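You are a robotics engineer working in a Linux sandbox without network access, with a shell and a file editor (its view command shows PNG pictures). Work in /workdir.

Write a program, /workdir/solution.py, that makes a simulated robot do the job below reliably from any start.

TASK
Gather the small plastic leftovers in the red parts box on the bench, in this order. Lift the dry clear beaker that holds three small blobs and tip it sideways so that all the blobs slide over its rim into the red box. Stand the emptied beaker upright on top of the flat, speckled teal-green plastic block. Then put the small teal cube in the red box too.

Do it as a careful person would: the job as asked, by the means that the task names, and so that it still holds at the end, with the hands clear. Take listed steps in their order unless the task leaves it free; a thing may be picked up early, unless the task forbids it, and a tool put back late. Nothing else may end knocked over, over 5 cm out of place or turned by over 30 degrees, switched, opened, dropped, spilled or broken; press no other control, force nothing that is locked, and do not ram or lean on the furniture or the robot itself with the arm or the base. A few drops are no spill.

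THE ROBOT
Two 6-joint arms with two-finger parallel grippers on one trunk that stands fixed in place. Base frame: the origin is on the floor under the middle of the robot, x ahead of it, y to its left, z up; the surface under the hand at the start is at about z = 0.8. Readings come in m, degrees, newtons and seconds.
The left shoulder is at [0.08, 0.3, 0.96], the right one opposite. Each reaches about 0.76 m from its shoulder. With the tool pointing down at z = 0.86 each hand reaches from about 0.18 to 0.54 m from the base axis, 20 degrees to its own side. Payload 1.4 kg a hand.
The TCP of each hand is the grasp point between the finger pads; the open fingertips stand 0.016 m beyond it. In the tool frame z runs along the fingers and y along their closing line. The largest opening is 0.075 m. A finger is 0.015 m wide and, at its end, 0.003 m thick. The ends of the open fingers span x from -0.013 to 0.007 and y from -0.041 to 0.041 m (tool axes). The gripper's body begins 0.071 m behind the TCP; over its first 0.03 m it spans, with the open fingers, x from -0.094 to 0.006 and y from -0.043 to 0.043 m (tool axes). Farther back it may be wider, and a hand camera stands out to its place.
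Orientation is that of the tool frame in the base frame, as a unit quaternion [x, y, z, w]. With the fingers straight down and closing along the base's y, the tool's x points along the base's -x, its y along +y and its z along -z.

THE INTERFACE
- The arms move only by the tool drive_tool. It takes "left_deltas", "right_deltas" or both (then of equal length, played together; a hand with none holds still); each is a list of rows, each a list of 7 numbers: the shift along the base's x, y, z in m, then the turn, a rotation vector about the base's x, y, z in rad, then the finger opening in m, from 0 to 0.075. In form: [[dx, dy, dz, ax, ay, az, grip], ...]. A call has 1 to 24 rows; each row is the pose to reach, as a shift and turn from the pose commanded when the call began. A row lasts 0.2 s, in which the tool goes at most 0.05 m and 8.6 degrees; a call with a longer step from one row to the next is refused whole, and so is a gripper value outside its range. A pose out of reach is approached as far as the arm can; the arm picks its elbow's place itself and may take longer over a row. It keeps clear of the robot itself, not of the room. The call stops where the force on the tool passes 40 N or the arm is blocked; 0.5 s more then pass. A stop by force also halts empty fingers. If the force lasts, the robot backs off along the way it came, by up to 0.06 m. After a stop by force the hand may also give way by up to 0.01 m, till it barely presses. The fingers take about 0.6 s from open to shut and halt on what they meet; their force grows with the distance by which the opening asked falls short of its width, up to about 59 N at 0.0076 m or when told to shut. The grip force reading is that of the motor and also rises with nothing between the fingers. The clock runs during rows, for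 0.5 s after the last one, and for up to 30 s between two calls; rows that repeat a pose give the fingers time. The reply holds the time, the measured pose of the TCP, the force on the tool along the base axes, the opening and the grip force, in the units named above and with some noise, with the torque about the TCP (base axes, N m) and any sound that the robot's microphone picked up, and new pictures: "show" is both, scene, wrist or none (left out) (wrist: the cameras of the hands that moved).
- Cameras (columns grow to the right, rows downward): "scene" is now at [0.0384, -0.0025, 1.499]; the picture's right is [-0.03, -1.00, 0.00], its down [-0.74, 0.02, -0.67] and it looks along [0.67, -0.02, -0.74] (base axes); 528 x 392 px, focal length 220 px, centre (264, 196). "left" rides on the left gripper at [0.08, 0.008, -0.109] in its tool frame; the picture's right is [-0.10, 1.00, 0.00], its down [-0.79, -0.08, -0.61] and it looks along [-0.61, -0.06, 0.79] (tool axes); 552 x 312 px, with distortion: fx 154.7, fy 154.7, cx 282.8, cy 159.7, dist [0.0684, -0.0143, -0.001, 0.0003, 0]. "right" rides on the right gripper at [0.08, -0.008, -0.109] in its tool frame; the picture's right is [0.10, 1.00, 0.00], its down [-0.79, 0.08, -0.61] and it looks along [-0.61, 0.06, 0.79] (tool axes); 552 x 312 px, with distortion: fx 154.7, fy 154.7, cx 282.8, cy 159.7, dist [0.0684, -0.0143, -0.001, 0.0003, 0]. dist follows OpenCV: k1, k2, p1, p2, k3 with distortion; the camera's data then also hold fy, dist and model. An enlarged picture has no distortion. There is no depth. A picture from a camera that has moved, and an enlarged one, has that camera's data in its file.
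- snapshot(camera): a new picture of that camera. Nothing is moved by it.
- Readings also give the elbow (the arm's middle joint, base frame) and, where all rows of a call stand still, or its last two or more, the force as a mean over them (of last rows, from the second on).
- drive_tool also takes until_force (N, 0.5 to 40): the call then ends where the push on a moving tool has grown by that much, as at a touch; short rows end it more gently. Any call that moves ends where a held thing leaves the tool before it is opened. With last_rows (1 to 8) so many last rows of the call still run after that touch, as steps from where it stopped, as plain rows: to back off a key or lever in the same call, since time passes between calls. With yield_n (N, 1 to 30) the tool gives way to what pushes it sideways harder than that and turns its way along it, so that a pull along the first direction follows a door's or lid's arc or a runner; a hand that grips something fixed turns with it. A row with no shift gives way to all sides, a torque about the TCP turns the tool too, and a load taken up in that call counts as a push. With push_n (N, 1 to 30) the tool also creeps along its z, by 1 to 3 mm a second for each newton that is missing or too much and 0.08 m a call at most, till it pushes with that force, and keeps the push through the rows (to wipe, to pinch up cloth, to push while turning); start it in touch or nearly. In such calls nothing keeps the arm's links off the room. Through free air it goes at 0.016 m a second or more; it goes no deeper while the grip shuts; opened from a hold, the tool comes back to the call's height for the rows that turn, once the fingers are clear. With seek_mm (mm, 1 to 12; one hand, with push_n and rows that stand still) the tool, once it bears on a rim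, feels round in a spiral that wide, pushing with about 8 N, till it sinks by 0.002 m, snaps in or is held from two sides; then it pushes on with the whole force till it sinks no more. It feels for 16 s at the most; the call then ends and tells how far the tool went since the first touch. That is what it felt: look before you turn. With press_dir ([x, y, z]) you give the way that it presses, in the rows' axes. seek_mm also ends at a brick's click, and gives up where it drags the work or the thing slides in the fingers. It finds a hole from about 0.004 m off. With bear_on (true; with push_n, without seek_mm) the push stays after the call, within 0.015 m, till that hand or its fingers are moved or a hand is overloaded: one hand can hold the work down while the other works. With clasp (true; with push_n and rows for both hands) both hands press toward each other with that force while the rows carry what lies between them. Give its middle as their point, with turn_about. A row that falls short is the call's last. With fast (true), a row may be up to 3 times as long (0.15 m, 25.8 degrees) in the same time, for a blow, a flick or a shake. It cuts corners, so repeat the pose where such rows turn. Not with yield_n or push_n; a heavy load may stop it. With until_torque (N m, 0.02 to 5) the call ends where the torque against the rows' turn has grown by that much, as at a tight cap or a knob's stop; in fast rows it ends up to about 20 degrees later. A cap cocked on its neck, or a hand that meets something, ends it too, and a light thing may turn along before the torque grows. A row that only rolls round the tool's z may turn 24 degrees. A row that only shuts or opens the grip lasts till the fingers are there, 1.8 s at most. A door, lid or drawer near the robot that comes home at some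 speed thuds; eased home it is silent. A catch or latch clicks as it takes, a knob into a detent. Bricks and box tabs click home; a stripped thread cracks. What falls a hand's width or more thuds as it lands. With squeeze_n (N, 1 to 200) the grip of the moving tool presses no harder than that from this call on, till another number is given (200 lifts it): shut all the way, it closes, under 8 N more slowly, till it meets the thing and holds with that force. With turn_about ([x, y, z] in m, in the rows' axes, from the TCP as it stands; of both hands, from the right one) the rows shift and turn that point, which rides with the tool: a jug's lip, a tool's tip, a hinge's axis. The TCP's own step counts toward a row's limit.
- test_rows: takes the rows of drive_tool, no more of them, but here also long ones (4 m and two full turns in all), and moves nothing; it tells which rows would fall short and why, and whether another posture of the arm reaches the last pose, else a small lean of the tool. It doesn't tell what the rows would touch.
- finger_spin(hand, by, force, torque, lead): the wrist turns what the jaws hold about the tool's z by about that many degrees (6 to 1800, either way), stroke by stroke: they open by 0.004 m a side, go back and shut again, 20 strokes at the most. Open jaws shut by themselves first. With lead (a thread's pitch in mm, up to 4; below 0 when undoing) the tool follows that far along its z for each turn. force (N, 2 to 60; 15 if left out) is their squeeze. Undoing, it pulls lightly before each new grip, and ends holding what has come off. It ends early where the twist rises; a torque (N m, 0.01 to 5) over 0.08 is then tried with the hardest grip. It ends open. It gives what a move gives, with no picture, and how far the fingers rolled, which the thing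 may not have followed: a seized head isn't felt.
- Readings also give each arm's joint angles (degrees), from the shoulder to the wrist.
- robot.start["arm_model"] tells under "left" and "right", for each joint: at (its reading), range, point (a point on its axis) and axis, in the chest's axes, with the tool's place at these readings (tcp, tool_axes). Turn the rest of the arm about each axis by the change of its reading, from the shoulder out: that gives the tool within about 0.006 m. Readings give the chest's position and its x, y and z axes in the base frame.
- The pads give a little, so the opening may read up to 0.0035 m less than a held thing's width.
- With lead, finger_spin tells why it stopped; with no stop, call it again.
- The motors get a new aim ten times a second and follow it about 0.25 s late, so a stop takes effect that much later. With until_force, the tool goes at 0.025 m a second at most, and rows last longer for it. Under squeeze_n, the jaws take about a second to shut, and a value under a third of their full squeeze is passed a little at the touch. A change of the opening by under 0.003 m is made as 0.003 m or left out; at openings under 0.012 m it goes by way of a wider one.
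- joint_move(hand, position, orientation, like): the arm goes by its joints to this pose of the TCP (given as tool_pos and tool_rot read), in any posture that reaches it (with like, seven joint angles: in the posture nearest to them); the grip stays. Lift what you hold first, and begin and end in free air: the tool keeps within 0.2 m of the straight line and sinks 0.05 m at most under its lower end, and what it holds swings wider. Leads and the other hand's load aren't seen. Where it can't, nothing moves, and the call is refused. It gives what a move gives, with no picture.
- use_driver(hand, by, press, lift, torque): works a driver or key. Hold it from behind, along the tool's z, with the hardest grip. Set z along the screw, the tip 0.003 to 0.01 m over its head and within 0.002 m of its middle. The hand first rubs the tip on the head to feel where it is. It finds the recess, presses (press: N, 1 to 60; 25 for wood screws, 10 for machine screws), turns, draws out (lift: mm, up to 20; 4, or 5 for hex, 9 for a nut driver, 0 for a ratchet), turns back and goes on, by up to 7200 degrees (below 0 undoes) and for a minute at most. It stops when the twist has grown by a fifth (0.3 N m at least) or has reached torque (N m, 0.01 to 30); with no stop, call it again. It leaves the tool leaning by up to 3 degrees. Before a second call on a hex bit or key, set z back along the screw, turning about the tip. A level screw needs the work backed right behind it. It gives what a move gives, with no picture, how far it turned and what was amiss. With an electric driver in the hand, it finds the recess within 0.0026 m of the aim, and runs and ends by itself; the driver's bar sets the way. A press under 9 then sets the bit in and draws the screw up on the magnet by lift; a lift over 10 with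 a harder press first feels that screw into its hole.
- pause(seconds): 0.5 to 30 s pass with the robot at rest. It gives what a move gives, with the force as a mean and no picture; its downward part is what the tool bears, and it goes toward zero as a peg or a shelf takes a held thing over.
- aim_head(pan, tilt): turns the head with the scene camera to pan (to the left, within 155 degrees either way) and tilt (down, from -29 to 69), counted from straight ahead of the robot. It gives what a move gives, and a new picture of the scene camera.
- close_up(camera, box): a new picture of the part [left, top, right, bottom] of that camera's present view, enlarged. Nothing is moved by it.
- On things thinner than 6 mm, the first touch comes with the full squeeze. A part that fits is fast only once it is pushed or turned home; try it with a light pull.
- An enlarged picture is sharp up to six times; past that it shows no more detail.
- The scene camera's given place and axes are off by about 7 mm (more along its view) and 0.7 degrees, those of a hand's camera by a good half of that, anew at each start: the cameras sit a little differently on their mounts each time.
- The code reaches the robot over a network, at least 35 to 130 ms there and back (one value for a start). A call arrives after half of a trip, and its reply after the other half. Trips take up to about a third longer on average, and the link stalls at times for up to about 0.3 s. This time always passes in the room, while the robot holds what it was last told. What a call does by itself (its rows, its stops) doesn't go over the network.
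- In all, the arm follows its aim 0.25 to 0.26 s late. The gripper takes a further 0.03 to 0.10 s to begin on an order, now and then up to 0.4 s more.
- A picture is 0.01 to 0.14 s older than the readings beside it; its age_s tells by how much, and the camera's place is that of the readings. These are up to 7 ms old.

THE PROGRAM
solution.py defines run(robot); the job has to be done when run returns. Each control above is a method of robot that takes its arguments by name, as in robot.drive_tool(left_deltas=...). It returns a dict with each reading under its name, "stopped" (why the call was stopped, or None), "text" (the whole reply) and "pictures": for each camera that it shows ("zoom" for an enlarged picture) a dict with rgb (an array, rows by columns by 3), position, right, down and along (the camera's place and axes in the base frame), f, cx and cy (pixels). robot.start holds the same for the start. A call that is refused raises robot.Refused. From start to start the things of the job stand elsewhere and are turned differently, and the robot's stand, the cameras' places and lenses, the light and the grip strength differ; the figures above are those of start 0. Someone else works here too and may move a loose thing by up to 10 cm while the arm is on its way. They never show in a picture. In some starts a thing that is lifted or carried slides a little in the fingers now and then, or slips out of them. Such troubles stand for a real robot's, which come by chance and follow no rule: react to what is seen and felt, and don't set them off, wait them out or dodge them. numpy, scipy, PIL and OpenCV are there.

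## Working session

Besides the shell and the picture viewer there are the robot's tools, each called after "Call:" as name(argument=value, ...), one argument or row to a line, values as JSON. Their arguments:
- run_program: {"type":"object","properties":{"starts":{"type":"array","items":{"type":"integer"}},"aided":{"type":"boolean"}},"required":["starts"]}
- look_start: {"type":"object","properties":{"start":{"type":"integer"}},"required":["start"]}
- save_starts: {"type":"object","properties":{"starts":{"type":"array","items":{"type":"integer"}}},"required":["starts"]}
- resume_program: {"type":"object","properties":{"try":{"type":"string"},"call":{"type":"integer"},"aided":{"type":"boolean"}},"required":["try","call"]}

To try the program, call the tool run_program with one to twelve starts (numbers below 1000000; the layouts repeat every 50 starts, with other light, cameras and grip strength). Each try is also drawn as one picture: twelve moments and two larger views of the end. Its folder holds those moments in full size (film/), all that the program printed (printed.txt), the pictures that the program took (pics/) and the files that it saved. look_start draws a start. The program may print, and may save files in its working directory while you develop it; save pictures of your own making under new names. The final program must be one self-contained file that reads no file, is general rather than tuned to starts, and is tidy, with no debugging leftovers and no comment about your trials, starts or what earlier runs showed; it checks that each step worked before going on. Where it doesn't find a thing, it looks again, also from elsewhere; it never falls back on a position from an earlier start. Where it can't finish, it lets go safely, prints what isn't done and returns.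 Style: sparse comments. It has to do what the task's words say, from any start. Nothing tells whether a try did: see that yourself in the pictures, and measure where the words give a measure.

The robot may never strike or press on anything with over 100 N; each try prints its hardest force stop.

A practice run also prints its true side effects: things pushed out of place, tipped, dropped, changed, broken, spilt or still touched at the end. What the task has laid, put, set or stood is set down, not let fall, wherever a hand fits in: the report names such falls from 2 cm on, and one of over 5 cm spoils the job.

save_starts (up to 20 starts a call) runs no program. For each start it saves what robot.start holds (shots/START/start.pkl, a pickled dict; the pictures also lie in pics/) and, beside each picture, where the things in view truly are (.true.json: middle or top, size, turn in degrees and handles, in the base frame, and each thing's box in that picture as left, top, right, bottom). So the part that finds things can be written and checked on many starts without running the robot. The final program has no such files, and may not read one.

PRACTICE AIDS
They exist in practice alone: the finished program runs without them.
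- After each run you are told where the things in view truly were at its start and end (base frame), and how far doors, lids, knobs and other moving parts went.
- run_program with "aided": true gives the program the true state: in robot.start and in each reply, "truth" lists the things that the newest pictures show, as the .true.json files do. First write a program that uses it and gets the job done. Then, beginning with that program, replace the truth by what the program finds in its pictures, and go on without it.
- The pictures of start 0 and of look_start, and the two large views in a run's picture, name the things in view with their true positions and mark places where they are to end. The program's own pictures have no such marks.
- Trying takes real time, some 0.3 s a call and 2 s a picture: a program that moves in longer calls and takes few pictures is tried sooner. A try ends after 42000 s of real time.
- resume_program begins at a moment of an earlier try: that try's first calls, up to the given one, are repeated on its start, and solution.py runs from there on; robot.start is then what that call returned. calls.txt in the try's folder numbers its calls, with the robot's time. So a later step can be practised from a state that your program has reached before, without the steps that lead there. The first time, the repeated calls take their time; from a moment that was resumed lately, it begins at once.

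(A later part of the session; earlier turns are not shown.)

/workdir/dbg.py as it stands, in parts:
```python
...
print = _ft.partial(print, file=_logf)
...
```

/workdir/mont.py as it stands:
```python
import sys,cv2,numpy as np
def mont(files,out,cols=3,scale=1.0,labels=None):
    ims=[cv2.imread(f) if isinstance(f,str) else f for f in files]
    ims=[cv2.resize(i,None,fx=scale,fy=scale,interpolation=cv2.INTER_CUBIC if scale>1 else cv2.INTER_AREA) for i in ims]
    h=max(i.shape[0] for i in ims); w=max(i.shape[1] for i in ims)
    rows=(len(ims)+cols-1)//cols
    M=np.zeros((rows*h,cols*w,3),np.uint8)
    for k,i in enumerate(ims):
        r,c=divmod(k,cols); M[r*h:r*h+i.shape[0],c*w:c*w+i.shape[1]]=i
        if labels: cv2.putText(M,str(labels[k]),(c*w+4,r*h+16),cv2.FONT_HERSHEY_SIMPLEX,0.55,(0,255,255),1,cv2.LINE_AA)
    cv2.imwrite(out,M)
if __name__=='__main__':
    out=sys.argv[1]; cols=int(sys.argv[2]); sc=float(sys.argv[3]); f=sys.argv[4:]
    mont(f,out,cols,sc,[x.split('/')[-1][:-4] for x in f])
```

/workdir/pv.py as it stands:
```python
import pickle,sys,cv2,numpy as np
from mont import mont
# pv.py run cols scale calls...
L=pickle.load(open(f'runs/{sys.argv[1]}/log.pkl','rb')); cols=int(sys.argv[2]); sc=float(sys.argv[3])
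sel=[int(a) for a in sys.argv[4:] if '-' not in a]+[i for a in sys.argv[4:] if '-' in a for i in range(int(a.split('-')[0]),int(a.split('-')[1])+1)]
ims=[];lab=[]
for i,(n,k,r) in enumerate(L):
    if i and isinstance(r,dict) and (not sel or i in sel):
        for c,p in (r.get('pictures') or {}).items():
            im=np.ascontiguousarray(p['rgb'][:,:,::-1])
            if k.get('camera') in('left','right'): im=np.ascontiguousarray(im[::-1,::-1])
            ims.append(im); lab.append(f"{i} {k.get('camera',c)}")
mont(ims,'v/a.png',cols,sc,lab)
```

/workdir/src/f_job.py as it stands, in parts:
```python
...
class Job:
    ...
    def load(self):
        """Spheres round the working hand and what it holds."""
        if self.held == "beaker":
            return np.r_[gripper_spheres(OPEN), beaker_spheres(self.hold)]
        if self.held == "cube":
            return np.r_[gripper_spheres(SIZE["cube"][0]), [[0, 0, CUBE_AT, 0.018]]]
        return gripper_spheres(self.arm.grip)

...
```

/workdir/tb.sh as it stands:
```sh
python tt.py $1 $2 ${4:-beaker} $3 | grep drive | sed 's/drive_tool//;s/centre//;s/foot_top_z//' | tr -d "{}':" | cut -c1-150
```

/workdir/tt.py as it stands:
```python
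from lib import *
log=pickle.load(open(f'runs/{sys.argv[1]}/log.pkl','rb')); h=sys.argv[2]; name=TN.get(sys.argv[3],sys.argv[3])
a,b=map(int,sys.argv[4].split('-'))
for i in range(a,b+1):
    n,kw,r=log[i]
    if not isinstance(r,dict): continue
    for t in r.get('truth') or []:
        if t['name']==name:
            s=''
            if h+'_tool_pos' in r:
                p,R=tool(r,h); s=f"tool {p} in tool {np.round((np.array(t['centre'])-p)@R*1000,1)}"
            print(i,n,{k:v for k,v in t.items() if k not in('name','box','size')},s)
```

Call:
run_program(
  starts=[10,1,28,11,31,33],
  aided=true,
)

```text
start 10: the program ran to its end; ended at 224 s after 135 calls; force stops 0; side effects: none; picture: runs/012_start10/film.png
truly, at the start (base frame, m): lab beaker middle [0.703, 0.119, 0.847], turned -152.0 degrees; red parts box middle [0.673, -0.088, 0.83], turned -47.0 degrees; printed block middle [0.447, 0.085, 0.811], turned -33.0 degrees; test cube middle [0.345, 0.028, 0.812], turned -69.0 degrees; laptop lid middle [0.554, -0.386, 0.813], turned to -0.0 degrees (shut 0.0, open 125.0); laptop middle [0.554, -0.386, 0.805], turned -90.0 degrees; sponge middle [0.66, 0.23, 0.816]; printed bracket middle [0.615, -0.114, 0.821], turned -47.0 degrees; used print sheet middle [0.718, 0.425, 0.801], turned -90.0 degrees; cable comb middle [0.687, -0.103, 0.811], turned -22.0 degrees; printed bracket middle [0.703, -0.032, 0.821], turned 3.0 degrees
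truly, at the end (base frame, m): lab beaker middle [0.454, 0.082, 0.869], turned -164.0 degrees; red parts box middle [0.673, -0.088, 0.83], turned -47.0 degrees; printed block middle [0.447, 0.085, 0.811], turned -33.0 degrees; test cube middle [0.365, 0.103, 0.812], turned -70.0 degrees; laptop lid middle [0.554, -0.386, 0.813], turned to -0.0 degrees (shut 0.0, open 125.0); laptop middle [0.554, -0.386, 0.805], turned -90.0 degrees
truly, parts that move: laptop lid turns from 0 (shut) to 125 (open) degrees: -0 at the start, -0 to -0 on the way, -0 at the end; pliers handle turns from 0 (shut) to 28 (open) degrees: 0 at the start, 0 to 0 on the way, 0 at the end
Setback: the cube is not where it was | Setback: there is no safe way to the cube | Setback: there is no safe way to the cube | Setback: there is no safe way to the cube | Setback: there is no safe way to the cube | Setback: there is no safe way to the cube | Setback: there is no safe way to the cube | Setback: there is no safe way to the cube | Setback: there is no safe way to the cube | Setback:

start 1: the program ran to its end; ended at 152 s after 80 calls; force stops 0; side effects: none; picture: runs/012_start1/film.png
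truly, at the start (base frame, m): lab beaker middle [0.497, -0.002, 0.847], turned 103.0 degrees; red parts box middle [0.607, -0.244, 0.83], turned -71.0 degrees; printed block middle [0.476, 0.119, 0.811], turned 28.0 degrees; test cube middle [0.318, -0.063, 0.812], turned 94.0 degrees; printed bracket middle [0.544, -0.244, 0.821], turned -71.0 degrees; cable comb middle [0.613, -0.263, 0.811], turned -46.0 degrees; laptop lid middle [0.504, -0.536, 0.813], turned to -0.0 degrees (shut 0.0, open 125.0); laptop middle [0.504, -0.536, 0.805], turned -90.0 degrees; printed bracket middle [0.657, -0.206, 0.821], turned -21.0 degrees; used print sheet middle [0.668, 0.275, 0.801], turned -90.0 degrees; sponge middle [0.61, 0.08, 0.816]; printed pot middle [0.705, 0.44, 0.822], turned -90.0 degrees; sanding block middle [0.61, 0.615, 0.815], turned 0.0 degrees; printed gear middle [0.778, 0.435, 0.81], turned -90.0 degrees
truly, at the end (base frame, m): lab beaker middle [0.479, 0.12, 0.869], turned 92.0 degrees; red parts box middle [0.607, -0.244, 0.83], turned -71.0 degrees; printed block middle [0.476, 0.119, 0.811], turned 28.0 degrees; test cube middle [0.579, -0.29, 0.815], turned 35.0 degrees; laptop lid middle [0.504, -0.536, 0.813], turned to -0.0 degrees (shut 0.0, open 125.0); laptop middle [0.504, -0.536, 0.805], turned -90.0 degrees; printed bracket middle [0.544, -0.244, 0.821], turned -71.0 degrees; cable comb middle [0.614, -0.263, 0.811], turned -46.0 degrees; sanding block middle [0.61, 0.615, 0.815], turned 0.0 degrees
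truly, parts that move: laptop lid turns from 0 (shut) to 125 (open) degrees: -0 at the start, -0 to -0 on the way, -0 at the end; pliers handle turns from 0 (shut) to 28 (open) degrees: 0 at the start, 0 to 0 on the way, 0 at the end

start 28: the program ran to its end; ended at 269 s after 136 calls; force stops 0; side effects: none; picture: runs/012_start28/film.png
truly, at the start (base frame, m): lab beaker middle [0.71, 0.012, 0.847], turned -115.0 degrees; red parts box middle [0.671, -0.186, 0.83], turned -13.0 degrees; printed block middle [0.476, 0.074, 0.811], turned 117.0 degrees; test cube middle [0.439, -0.139, 0.812], turned 112.0 degrees; printed bracket middle [0.638, -0.24, 0.821], turned -13.0 degrees; laptop lid middle [0.554, -0.486, 0.813], turned to -0.0 degrees (shut 0.0, open 125.0); laptop middle [0.554, -0.486, 0.805], turned -90.0 degrees; printed bracket middle [0.665, -0.123, 0.821], turned 37.0 degrees; cable comb middle [0.69, -0.191, 0.811], turned 12.0 degrees; sponge middle [0.66, 0.13, 0.816]; used print sheet middle [0.718, 0.325, 0.801], turned -90.0 degrees; printed pot middle [0.755, 0.49, 0.822], turned -90.0 degrees
truly, at the end (base frame, m): lab beaker middle [0.481, 0.076, 0.869], turned -94.0 degrees; red parts box middle [0.671, -0.186, 0.83], turned -13.0 degrees; printed block middle [0.476, 0.074, 0.811], turned 116.0 degrees; test cube middle [0.714, -0.138, 0.815], turned 100.0 degrees; laptop lid middle [0.554, -0.486, 0.813], turned to -0.0 degrees (shut 0.0, open 125.0); laptop middle [0.554, -0.486, 0.805], turned -90.0 degrees
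truly, parts that move: laptop lid turns from 0 (shut) to 125 (open) degrees: -0 at the start, -0 to -0 on the way, -0 at the end; pliers handle turns from 0 (shut) to 28 (open) degrees: 0 at the start, 0 to 0 on the way, 0 at the end
Setback: the right arm did not finish its move (stopped in row 9 (right hand): the held thing left the tool; the commanded pose is now the measured one) | Setback: a blob is still in the beaker | Setback: a blob is still in the beaker

start 11: the program ran to its end; ended at 179 s after 101 calls; force stops 0; side effects: none; picture: runs/012_start11/film.png
truly, at the start (base frame, m): lab beaker middle [0.591, 0.076, 0.847], turned -63.0 degrees; red parts box middle [0.687, -0.066, 0.83], turned 92.0 degrees; printed block middle [0.379, 0.096, 0.811], turned -42.0 degrees; test cube middle [0.523, -0.068, 0.812], turned -167.0 degrees; laptop lid middle [0.554, -0.386, 0.813], turned to -0.0 degrees (shut 0.0, open 125.0); laptop middle [0.554, -0.386, 0.805], turned -90.0 degrees; sponge middle [0.66, 0.23, 0.816]; printed bracket middle [0.628, -0.088, 0.821], turned 142.0 degrees; used print sheet middle [0.718, 0.425, 0.801], turned -90.0 degrees; cable comb middle [0.686, -0.046, 0.811], turned 117.0 degrees; printed bracket middle [0.748, -0.084, 0.821], turned 92.0 degrees
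truly, at the end (base frame, m): lab beaker middle [0.383, 0.093, 0.869], turned -86.0 degrees; red parts box middle [0.687, -0.066, 0.83], turned 92.0 degrees; printed block middle [0.379, 0.096, 0.811], turned -42.0 degrees; test cube middle [0.662, -0.049, 0.82], turned -173.0 degrees; laptop lid middle [0.554, -0.386, 0.813], turned to -0.0 degrees (shut 0.0, open 125.0); laptop middle [0.554, -0.386, 0.805], turned -90.0 degrees
truly, parts that move: laptop lid turns from 0 (shut) to 125 (open) degrees: -0 at the start, -0 to -0 on the way, -0 at the end; pliers handle turns from 0 (shut) to 28 (open) degrees: 0 at the start, 0 to 0 on the way, 0 at the end
Setback: the cube is not where it was

start 31: the program ran to its end; ended at 433 s after 226 calls; force stops 0; side effects: none; picture: runs/012_start31/film.png
truly, at the start (base frame, m): lab beaker middle [0.541, -0.021, 0.847], turned -96.0 degrees; red parts box middle [0.71, -0.077, 0.83], turned 176.0 degrees; printed block middle [0.48, 0.29, 0.811], turned -145.0 degrees; test cube middle [0.366, 0.05, 0.812], turned 76.0 degrees; laptop lid middle [0.554, -0.386, 0.813], turned to -0.0 degrees (shut 0.0, open 125.0); laptop middle [0.554, -0.386, 0.805], turned -90.0 degrees; sponge middle [0.66, 0.23, 0.816]; used print sheet middle [0.718, 0.425, 0.801], turned -90.0 degrees; cable comb middle [0.69, -0.076, 0.811], turned -159.0 degrees; printed bracket middle [0.726, -0.138, 0.821], turned -133.0 degrees; printed bracket middle [0.734, -0.018, 0.821], turned 176.0 degrees
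truly, at the end (base frame, m): lab beaker middle [0.557, -0.076, 0.847], turned -110.0 degrees; red parts box middle [0.722, -0.079, 0.83], turned 179.0 degrees; printed block middle [0.48, 0.29, 0.811], turned -145.0 degrees; test cube middle [0.366, 0.05, 0.812], turned 76.0 degrees; laptop lid middle [0.554, -0.386, 0.813], turned to -0.0 degrees (shut 0.0, open 125.0); laptop middle [0.554, -0.386, 0.805], turned -90.0 degrees
truly, parts that move: laptop lid turns from 0 (shut) to 125 (open) degrees: -0 at the start, -0 to -0 on the way, -0 at the end; pliers handle turns from 0 (shut) to 28 (open) degrees: 0 at the start, 0 to 0 on the way, 0 at the end
Setback: the right arm did not finish its move (stopped in row 5 (right hand): the held thing left the tool; the commanded pose is now the measured one) | Setback: a blob is still in the beaker | Setback: a blob is still in the beaker | Setback: the beaker has to be taken anew | Setback: cannot find the beaker | Setback: cannot find the beaker | Setback: cannot find the beaker | Setback: cannot fi

start 33: the program ran to its end; ended at 155 s after 83 calls; force stops 0; side effects: none; picture: runs/012_start33/film.png
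truly, at the start (base frame, m): lab beaker middle [0.678, 0.083, 0.847], turned -136.0 degrees; red parts box middle [0.705, -0.118, 0.83], turned -84.0 degrees; printed block middle [0.515, 0.242, 0.811], turned 124.0 degrees; test cube middle [0.424, 0.013, 0.812], turned -20.0 degrees; laptop lid middle [0.554, -0.386, 0.813], turned to -0.0 degrees (shut 0.0, open 125.0); laptop middle [0.554, -0.386, 0.805], turned -90.0 degrees; sponge middle [0.66, 0.23, 0.816]; used print sheet middle [0.718, 0.425, 0.801], turned -90.0 degrees; cable comb middle [0.707, -0.138, 0.811], turned -59.0 degrees; printed bracket middle [0.762, -0.091, 0.821], turned -33.0 degrees
truly, at the end (base frame, m): lab beaker middle [0.517, 0.245, 0.869], turned -118.0 degrees; red parts box middle [0.705, -0.118, 0.83], turned -83.0 degrees; printed block middle [0.515, 0.242, 0.811], turned 124.0 degrees; test cube middle [0.691, -0.08, 0.815], turned -58.0 degrees; laptop lid middle [0.554, -0.386, 0.813], turned to -0.0 degrees (shut 0.0, open 125.0); laptop middle [0.554, -0.386, 0.805], turned -90.0 degrees
truly, parts that move: laptop lid turns from 0 (shut) to 125 (open) degrees: -0 at the start, -0 to -0 on the way, -0 at the end; pliers handle turns from 0 (shut) to 28 (open) degrees: 0 at the start, 0 to 0 on the way, 0 at the end
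```

```bash
cd /workdir && cat > lg.sh <<'E'
#!/bin/bash
# lg.sh RUN : condensed log with call numbers
awk '/^#/{split($1,a,"#"); n=a[2]; if ($0 ~ /stopped/) print; next} {print n, $0}' runs/$1/log.txt | grep -v "settled" | sed 's/np.float64//g; s/ J \[.*//; s/array//; s/, /,/g' | tr -d "'" | cut -c1-${2:-150}
E
chmod +x lg.sh; ./lg.sh 012_start28; ./tb.sh 012_start28 right 20-34
```

```text
7   survey {box: [0.661,-0.192,166.343],block: [0.468,0.068,116.115],cube: [0.43,-0.144,21.519],beaker: [0.701,0.004,63.0]} 0.0 False
7 == take_beaker
7   plan_beaker (right,Hold(at=([-0.002, 0.   , 0.066]),pitch=26),(25.351561927607925))
9   agree {box: [1.0,0.0,77.0],block: [1.0,0.0,38.0],beaker: [0.21,0.0,42.0]}
9   plan_beaker (right,Hold(at=([-0.002, 0.   , 0.066]),pitch=26),(25.2643431188152))
11   agree {beaker: [0.74,0.0,42.0]}
14   agree {box: [1.0,0.0,40.0]}
15   glass [ 6.6 -1.6  1.9] tilt 3.6 clarity 0.52
17   agree {box: [1.0,0.0,7.0]}
18   glass [ 0.8 -0.6  2.1] tilt 2.2 clarity 0.54
#22 t47.3 r n10 d[-28.5 -12.5 101.4] p[0.688,-0.0036,0.9287] q[25 62 42 15 90 -1] F[-1.2,-1.0,-2.4] gap 0.0238 0.1 stopped in row 9 (right hand): the 
22 Setback: the right arm did not finish its move (stopped in row 9 (right hand): the held thing left the tool; the commanded pose is now the measured
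29   survey {box: [0.674,-0.186,166.649],block: [0.479,0.074,116.462],cube: [0.442,-0.139,21.911],beaker: [0.694,0.001,72.0]} 0.0 False
29 == take_beaker
29   plan_beaker (right,Hold(at=([-0.002, 0.   , 0.066]),pitch=26),(25.36271083085467))
31   agree {box: [1.0,0.0,76.0],block: [1.0,0.0,38.0],beaker: [0.33,0.0,42.0]}
31   plan_beaker (right,Hold(at=([-0.002, 0.   , 0.066]),pitch=26),(25.305122310665983))
33   agree {box: [1.0,0.0,27.0],beaker: [0.74,0.0,42.0]}
36   agree {box: [1.0,0.0,44.0]}
37   glass [ 2.7 -1.   2.3] tilt 0.2 clarity 0.5
39   agree {box: [1.0,0.0,10.0]}
40   glass [ 2.  -1.1  1.8] tilt 1.7 clarity 0.53
44   glass [-0.   0.3  4.5] tilt 4.0 clarity 0.58
44   hold [-1.8 -0.  61.4] 24.2
44 == pour
44   pour 1.4 [0.016 0.054 0.122] [ 50.  40. 130.]
47   glass [-0.6 -0.1  0.8] tilt 55.5 clarity 0.68
47   hold [-1.5  0.  60.6] 26.6
47   agree {box: [1.0,0.0,24.0],block: [0.96,0.0,26.0],cube: [1.0,0.0,18.0]}
55   glass [ 0.7 -0.1 -0.8] tilt 36.8 clarity 0.78
55   hold [-2.   0.  61.3] 24.6
55   spot 0.46
55 Setback: a blob is still in the beaker
59   survey {box: [0.677,-0.185,166.693],block: [0.482,0.074,116.628],cube: [0.445,-0.139,22.177]} 0.0 False
59 == pour
59   pour 1.5 [0.016 0.054 0.122] [ 51.  40. 130.]
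62   glass [-0.7 -0.   0.5] tilt 56.3 clarity 0.71
62   hold [-1.5 -0.  60.8] 25.9
62   agree {box: [0.96,0.0,25.0],block: [0.96,0.0,26.0],cube: [1.0,0.0,18.0]}
70   glass [ 0.8  0.1 -0.7] tilt 34.0 clarity 0.74
70   hold [-2.4 -0.  61.6] 27.6
70   spot 0.54
70 Setback: a blob is still in the beaker
74   survey {box: [0.678,-0.185,166.747],block: [0.482,0.074,116.604],cube: [0.446,-0.138,21.9]} 0.0 False
74 == pour
74   pour 2.2 [0.016 0.054 0.122] [ 51.  40. 130.]
77   glass [ 0.7  0.1 -1.1] tilt 53.0 clarity 0.71
77   hold [-3.4 -0.  63.1] 33.6
77   agree {box: [1.0,0.0,25.0],block: [0.93,0.0,29.0],cube: [1.0,0.0,18.0]}
77   pour 4.2 [0.032 0.072 0.122] [ 50.  40. 130.]
80   glass [-0.  -0.   0.1] tilt 57.3 clarity 0.7
80   hold [-3.4  0.  63. ] 33.3
80   agree {box: [1.0,0.0,13.0],block: [0.96,0.0,28.0],cube: [1.0,0.0,18.0]}
88   glass [0.1 0.1 0.2] tilt 35.7 clarity 0.73
88   hold [-3.4 -0.  62.7] 32.3
88   spot 0.26
88 == stand_beaker
90   glass [ 1.6 -0.4 -0.9] tilt 17.2 clarity 0.68
90   hold [-5.   0.  63.7] 32.8
90   agree {block: [1.0,0.0,30.0]}
93   glass [ 0.1  0.2 -0.2] tilt 0.2 clarity 0.68
93   hold [-5.2 -0.  63.9] 33.1
93   agree {box: [1.0,0.0,17.0],block: [1.0,0.0,30.0]}
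98   glass [-0.2 -0.  -0.1] tilt 0.3 clarity 0.65
98   hold [-4.9  0.  63.9] 31.9
106   survey {box: [0.68,-0.184,166.722],block: [0.485,0.075,116.367],cube: [0.448,-0.137,21.819],beaker: [0.489,0.076,84.0]} 0.022 True
106 == take_cube
106   stow 2017.9 [-0.031  0.049  0.025] [ 0.64 -0.27 -0.72]
106   stow 14.1 [-0.02   0.049  0.044] [ 0.77 -0.27 -0.57]
108   agree {box: [1.0,0.0,72.0],block: [1.0,0.0,25.0],beaker: [0.74,0.0,42.0]}
110   agree {box: [1.0,0.0,52.0],block: [1.0,0.0,20.0],cube: [0.96,0.0,24.0],beaker: [0.31,0.0,42.0]}
113   agree {box: [0.97,0.0,35.0],block: [1.0,0.0,23.0],cube: [1.0,0.0,36.0]}
117 == stow_cube
119   agree {box: [0.88,0.0,96.0],block: [1.0,0.0,10.0]}
119   stow 14.0 [-0.009 -0.047  0.044] [ 0.81  0.15 -0.57]
121   agree {box: [1.0,0.0,68.0]}
136   survey {box: [0.681,-0.184,166.693],block: [0.485,0.076,116.439],beaker: [0.49,0.077,84.0]} 0.022 True
20   [0.71, 0.012, 0.847], yaw -115.0, tilt 0,  [0.8, 0.895] tool [0.7129 0.0098 0.8596] in tool [11.9  3.4  4.4]
21   [0.71, 0.012, 0.848], yaw -115.0, tilt 0,  [0.8, 0.895] tool [0.7122 0.0099 0.8557] in tool [7.3 3.  2.6]
22   [0.691, 0.002, 0.847], yaw -107.0, tilt 0,  [0.8, 0.895] tool [ 0.688  -0.0036  0.9287] in tool [69.   5.3 44. ]
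24   [0.691, 0.002, 0.847], yaw -107.0, tilt 0,  [0.8, 0.895] tool [ 0.6688 -0.0116  0.9722] in tool [97.   5.2 83.2]
25   [0.691, 0.002, 0.847], yaw -107.0, tilt 0,  [0.8, 0.895] tool [ 0.3236 -0.4214  1.0734] in tool [-18.5 538.9 273.4]
26   [0.691, 0.002, 0.847], yaw -107.0, tilt 0,  [0.8, 0.895] tool [ 0.3213 -0.4205  1.0719] in tool [-22.2 538.5 274.3]
30   [0.691, 0.002, 0.847], yaw -107.0, tilt 0,  [0.8, 0.895] tool [ 0.5158 -0.1556  1.0169] in tool [-125.9   93.   244.7]
32   [0.691, 0.002, 0.847], yaw -107.0, tilt 0,  [0.8, 0.895] tool [ 0.5879 -0.0529  1.0447] in tool [ 65.    2.8 220.2]
34   [0.691, 0.002, 0.847], yaw -107.0, tilt 0,  [0.8, 0.895] tool [ 0.6381 -0.0261  0.9295] in tool [46.   2.5 91. ]
```

View /workdir/runs/012_start28/film.png

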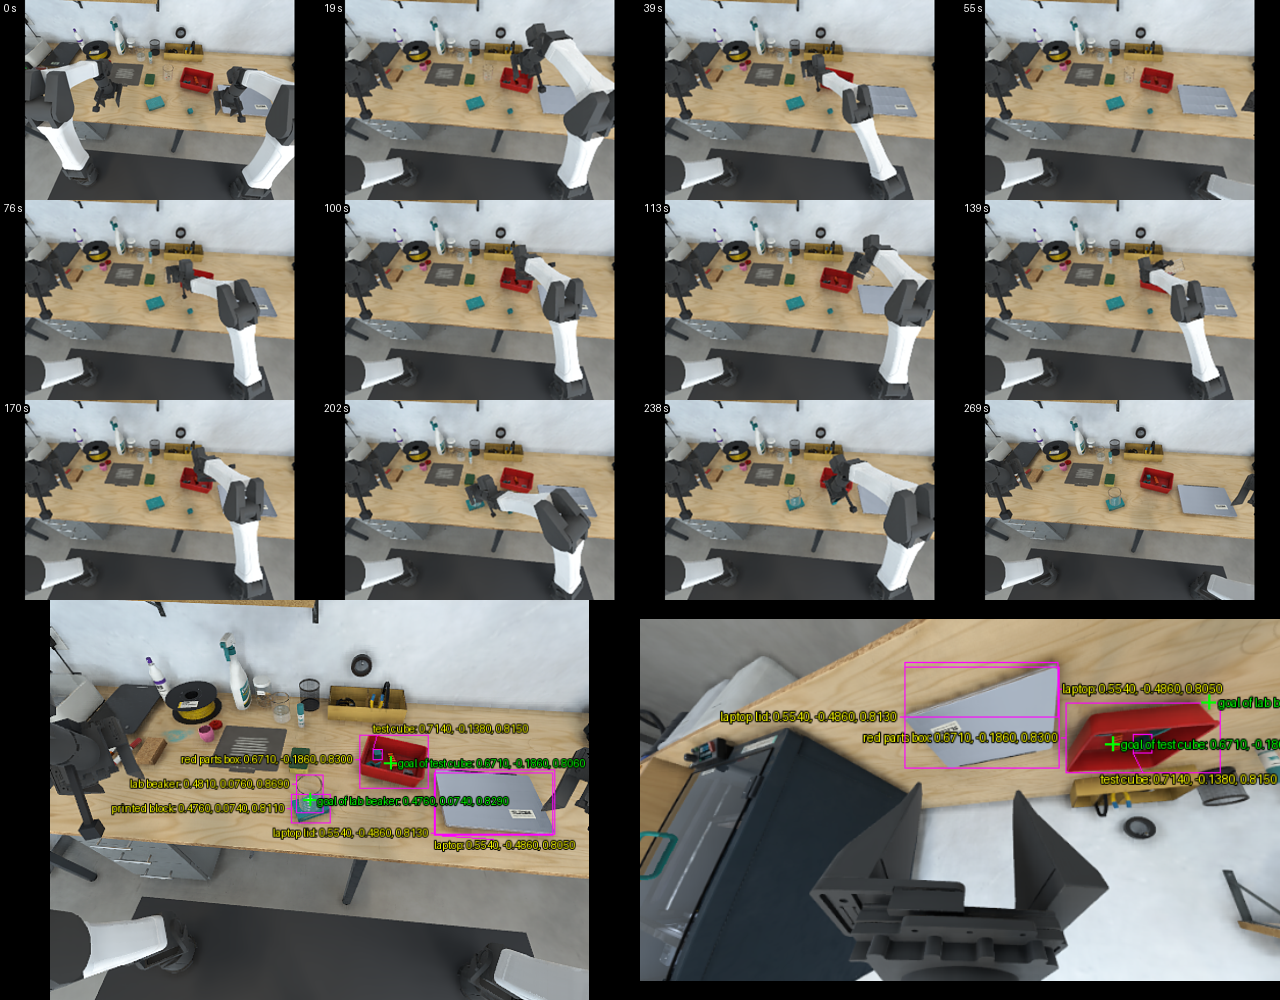

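```bash
cd /workdir && ./lg.sh 012_start31 130 | grep -v glass | head -60; ./tb.sh 012_start31 right 19-24; python - <<'E'
import pickle,cv2,numpy as np
from mont import mont
ims=[];lab=[]
for run in ('012_start28','012_start31'):
    L=pickle.load(open(f'runs/{run}/log.pkl','rb'))
    for i,(n,k,r) in enumerate(L):
        if n=='drive_tool': gap=r['right_finger_gap']
        if n=='close_up' and k['camera']=='right' and gap<0.072:
            ims.append(np.ascontiguousarray(r['pictures']['zoom']['rgb'][::-1,::-1,::-1][:,100:452])); lab.append(f'{run[9:]} {i}')
mont(ims,'v/a.png',6,0.8,lab)
E
```

```text
7   survey {box: [0.706,-0.07,177.447],block: [0.47,0.294,36.072],cube: [0.36,0.053,77.764],beaker: [0.536,-0.018,84.0]} 0.0 False
7 == take_beaker
7   plan_beaker (right,Hold(at=([-0.002, 0.   , 0.066]),pitch=26),(34.648567665997504))
9   agree {box: [1.0,0.0,61.0],block: [0.9,0.0,30.0],cube: [0.8,0.0,5.0],beaker: [0.55,0.0,42.0]}
9   plan_beaker (right,Hold(at=([-0.002, 0.   , 0.066]),pitch=26),(34.46293594132892))
11   agree {box: [1.0,0.0,69.0],block: [0.94,0.0,34.0],beaker: [0.6,0.0,42.0]}
14   agree {box: [1.0,0.0,63.0],block: [0.91,0.0,34.0],cube: [0.14,0.0,7.0]}
17   agree {box: [1.0,0.0,66.0],block: [0.85,0.0,34.0]}
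23   hold [-0.9  0.  64.8] 24.4
23 == pour
23   pour 5.8 [0.048 0.072 0.106] [ 39.  50. 130.]
#24 t45.2 r n9 d[ 100.3 -189.6   10.7] p[0.5857,-0.1134,1.0093] q[ 19  22  92   6  84 -23] F[0.2,-0.1,-0.2] gap 0.0449 0.1 stopped
24 Setback: the right arm did not finish its move (stopped in row 5 (right hand): the held thing left the tool; the commanded pose
30   survey {box: [0.711,-0.075,-0.886],block: [0.466,0.292,35.609],cube: [0.353,0.052,77.848],beaker: [0.539,-0.08,69.0]} 0.0 Fal
30 == take_beaker
30   plan_beaker (right,Hold(at=([-0.002, 0.   , 0.066]),pitch=26),(24.735655200245308))
32   agree {box: [1.0,0.0,53.0],block: [0.87,0.0,30.0],beaker: [0.64,0.0,42.0]}
32   plan_beaker (right,Hold(at=([-0.002, 0.   , 0.066]),pitch=26),(24.66902417061176))
34   agree {box: [0.97,0.0,62.0],block: [1.0,0.0,29.0],beaker: [0.67,0.0,42.0]}
37   agree {box: [1.0,0.0,35.0],block: [0.93,0.0,27.0]}
41   agree {box: [1.0,0.0,38.0],block: [0.86,0.0,22.0]}
48   hold [-1.4 -0.  65.1] 24.2
48 == pour
48   pour 7.3 [-0.048 -0.072  0.106] [ 39.  50. 130.]
51   hold [-0.7  0.  65.4] 26.3
51   agree {box: [0.93,0.0,30.0],block: [1.0,0.0,9.0]}
59   hold [-2.4 -0.  66. ] 30.6
59   spot 0.33
59 Setback: a blob is still in the beaker
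64   survey {box: [0.709,-0.075,-1.133],block: [0.465,0.293,35.357],cube: [0.352,0.053,76.685]} 0.0 False
64 == pour
64   pour 9.3 [-0.032 -0.072  0.122] [ 49.  50. 120.]
67   hold [-2.2 -0.  65.6] 31.4
67   agree {box: [1.0,0.0,21.0],block: [1.0,0.0,10.0]}
75   hold [-3.5 -0.  66.1] 33.0
75   spot 0.36
75 Setback: a blob is still in the beaker
79   survey {box: [0.709,-0.075,-1.168],block: [0.465,0.293,35.348],cube: [0.352,0.053,76.587]} 0.0 False
79 == pour
79   pour 10.9 [-0.032 -0.072  0.122] [ 49.  50. 120.]
82   hold [-4.3  0.  67. ] 38.5
82   agree {box: [0.97,0.0,29.0],block: [0.83,0.0,6.0]}
82   pour 66.1 [-0.016  0.036  0.154] [   9. -100.  120.]
86   hold [-4.1 -0.  70.4] 39.5
86   agree {box: [1.0,0.0,35.0],block: [0.95,0.0,19.0]}
91   hold [-1.1  0.  70.8] 43.6
94 Setback: the beaker has to be taken anew
109 Setback: cannot find the beaker
122 Setback: cannot find the beaker
135 Setback: cannot find the beaker
148 Setback: cannot find the beaker
161 Setback: cannot find the beaker
174 Setback: cannot find the beaker
187 Setback: cannot find the beaker
200 Setback: cannot find the beaker
213 Setback: cannot find the beaker
226 Setback: cannot find the beaker
226 Not done: pouring the blobs into the box,standing the beaker on the block,putting the cube in the box
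19   [0.541, -0.021, 0.847], yaw -96.0, tilt 0,  [0.8, 0.895] tool [ 0.5043 -0.0386  0.9   ] in tool [34.8 -6.2 56.7]
20   [0.541, -0.021, 0.847], yaw -96.0, tilt 0,  [0.8, 0.895] tool [ 0.534  -0.0182  0.8852] in tool [34.3 -5.7 17.5]
21   [0.542, -0.022, 0.848], yaw -96.0, tilt 0,  [0.8, 0.895] tool [ 0.5341 -0.0181  0.8848] in tool [32.9 -7.2 17.3]
22   [0.536, -0.025, 0.925], yaw -96.0, tilt 2,  [0.875, 0.974] tool [ 0.5302 -0.0205  0.9636] in tool [34.7 -6.5 17.2]
24   [0.551, -0.081, 0.847], yaw -113.0, tilt 0,  [0.8, 0.895] tool [ 0.5857 -0.1134  1.0093] in tool [125.9  92.7  64.5]
```

View /workdir/v/a.png

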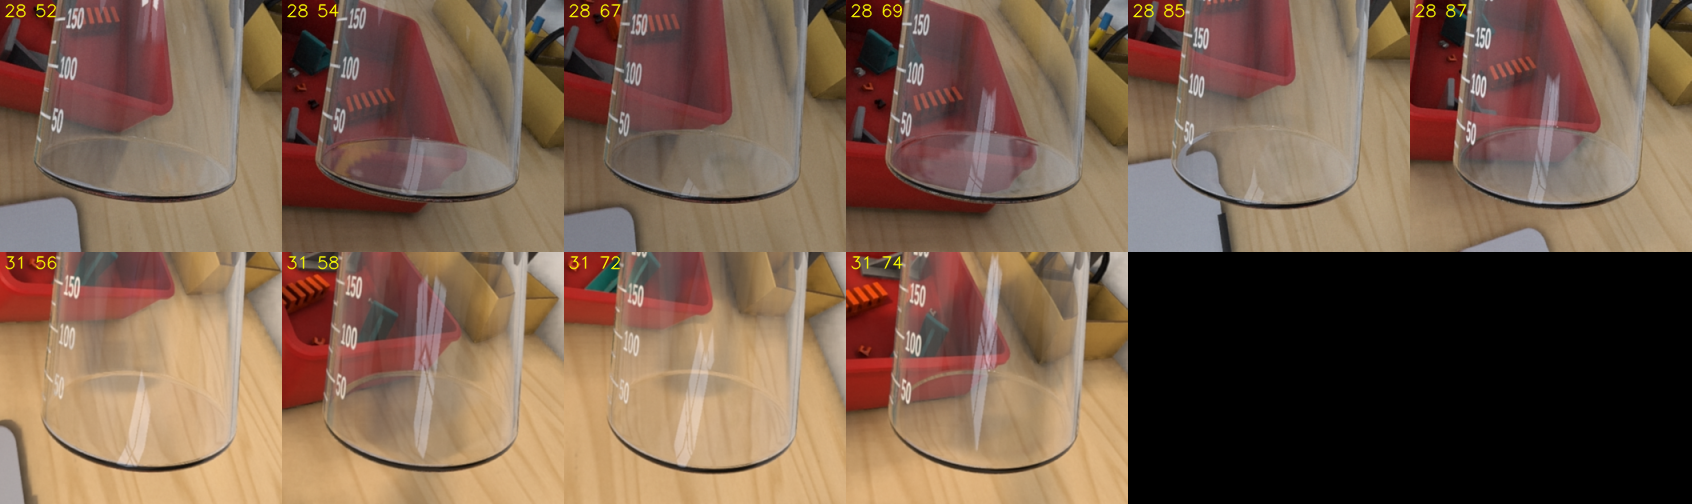

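```bash
cd /workdir && cat > mv.py <<'E'
import pickle,sys,numpy as np
# report jumps of things while not held
for run in sys.argv[1:]:
    L=pickle.load(open(f'runs/{run}/log.pkl','rb')); last={}; tools={}
    for i,(n,k,r) in enumerate(L):
        if not isinstance(r,dict): continue
        for h in ('left','right'):
            if h+'_tool_pos' in r: tools.setdefault(i,{})[h]=np.array(r[h+'_tool_pos'])
        for t in r.get('truth') or []:
            if t['name'] in ('test cube','lab beaker','printed block','red parts box'):
                c=np.array(t['centre']); rest=abs(c[2]-{'test cube':.812,'lab beaker':.847,'printed block':.811,'red parts box':.83}[t['name']])<.002
                o=last.get(t['name'])
                if o and o[2] and rest and np.linalg.norm(c-o[1])>.012:
                    d=lambda j:min(np.linalg.norm(p-o[1]) for p in tools[max(k for k in tools if k<=j)].values())
                    print(run,t['name'],f'calls {o[0]}->{i}',o[1][:2],'->',c[:2],f'{np.linalg.norm(c-o[1]):.3f} yaw {o[3]}->{t["yaw"]} hand dist {d(o[0]):.2f}->{d(i):.2f}')
                last[t['name']]=(i,c,rest,t['yaw'])
E
python mv.py 012_start10 012_start11; ./lg.sh 012_start11 130 | grep -v "glass" | tail -32; ./tb.sh 012_start11 right 92-100 cube; python pv.py 012_start11 3 1 88-101
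```

```text
012_start10 test cube calls 58->59 [0.345 0.028] -> [0.365 0.103] 0.078 yaw -69.0->-70.0 hand dist 0.09->0.05
012_start11 test cube calls 59->60 [ 0.523 -0.068] -> [ 0.559 -0.146] 0.086 yaw -167.0->-164.0 hand dist 0.08->0.04
24   pour 10.6 [0.048 0.054 0.122] [-50. -60. 120.]
27   hold [-2.7  0.  66.4] 26.5
27   agree {box: [1.0,0.0,28.0],cube: [0.93,0.0,14.0]}
36   hold [-2.1  0.  66.1] 23.2
36   spot 0.16
36 == stand_beaker
38   hold [-2.9  0.  66.9] 23.3
38   agree {box: [1.0,0.0,13.0],block: [0.92,0.0,24.0],cube: [1.0,0.0,12.0]}
41   hold [-2.3  0.  65.9] 24.9
41   agree {box: [1.0,0.0,20.0],block: [1.0,0.0,20.0]}
46   hold [-1.7 -0.  65.7] 24.3
54   survey {box: [0.686,-0.067,92.248],block: [0.379,0.095,137.038],cube: [0.523,-0.069,11.622],beaker: [0.384,0.092,93.0]} 0.022
54 == take_cube
54   stow 22.0 [0.018 0.044 0.044] [ 0.71 -0.41 -0.57]
54   stow 17.5 [0.025 0.045 0.044] [ 0.82  0.08 -0.57]
56   agree {box: [0.95,0.0,63.0],block: [0.9,0.0,29.0],cube: [1.0,0.0,18.0],beaker: [0.9,0.0,42.0]}
58   agree {box: [1.0,0.0,55.0],block: [0.6,0.0,5.0],cube: [1.0,0.0,24.0],beaker: [1.0,0.0,19.0]}
61   agree {box: [0.96,0.0,51.0],block: [1.0,0.0,8.0],cube: [0.0,1.0,36.0]}
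61 Setback: the cube is not where it was
67   survey {box: [0.689,-0.064,92.505],block: [0.381,0.097,137.346],cube: [0.562,-0.145,15.31],beaker: [0.386,0.093,93.0]} 0.022 
67 == take_cube
67   stow 22.1 [0.018 0.044 0.044] [ 0.71 -0.41 -0.57]
67   stow 17.6 [0.025 0.045 0.044] [ 0.82  0.08 -0.57]
69   agree {box: [0.95,0.0,66.0],block: [1.0,0.0,28.0],cube: [0.94,0.0,18.0],beaker: [0.9,0.0,42.0]}
71   agree {box: [0.92,0.0,66.0],block: [1.0,0.0,11.0],cube: [1.0,0.0,24.0]}
74   agree {box: [0.62,0.0,56.0],cube: [1.0,0.0,28.0]}
79 == stow_cube
81   agree {box: [0.88,0.0,75.0]}
81   stow 16.8 [0.015 0.035 0.045] [ 0.82  0.08 -0.57]
83   agree {box: [0.82,0.0,88.0]}
95   agree {box: [0.97,0.0,75.0],block: [1.0,0.0,10.0]}
101   survey {box: [0.69,-0.063,92.619],block: [0.381,0.097,137.492],beaker: [0.386,0.093,93.0]} 0.022 True
92   [0.662, -0.049, 0.82], yaw -173.0, tilt 0,  [0.808, 0.833] tool [ 0.6552 -0.0534  0.8951] in tool [55.9  6.2 50.4]
94   [0.662, -0.049, 0.82], yaw -173.0, tilt 0,  [0.808, 0.833] tool [ 0.5389 -0.1032  0.952 ] in tool [-54.7   2.7 180.3]
96   [0.662, -0.049, 0.82], yaw -173.0, tilt 0,  [0.808, 0.833] tool [ 0.5377 -0.1037  0.9804] in tool [-41.4   3.3 206. ]
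97   [0.662, -0.049, 0.82], yaw -173.0, tilt 0,  [0.808, 0.833] tool [ 0.3292 -0.423   1.0707] in tool [  5.3 478.4 290.8]
98   [0.662, -0.049, 0.82], yaw -173.0, tilt 0,  [0.808, 0.833] tool [ 0.3291 -0.4231  1.0706] in tool [  5.2 478.5 290.8]
```

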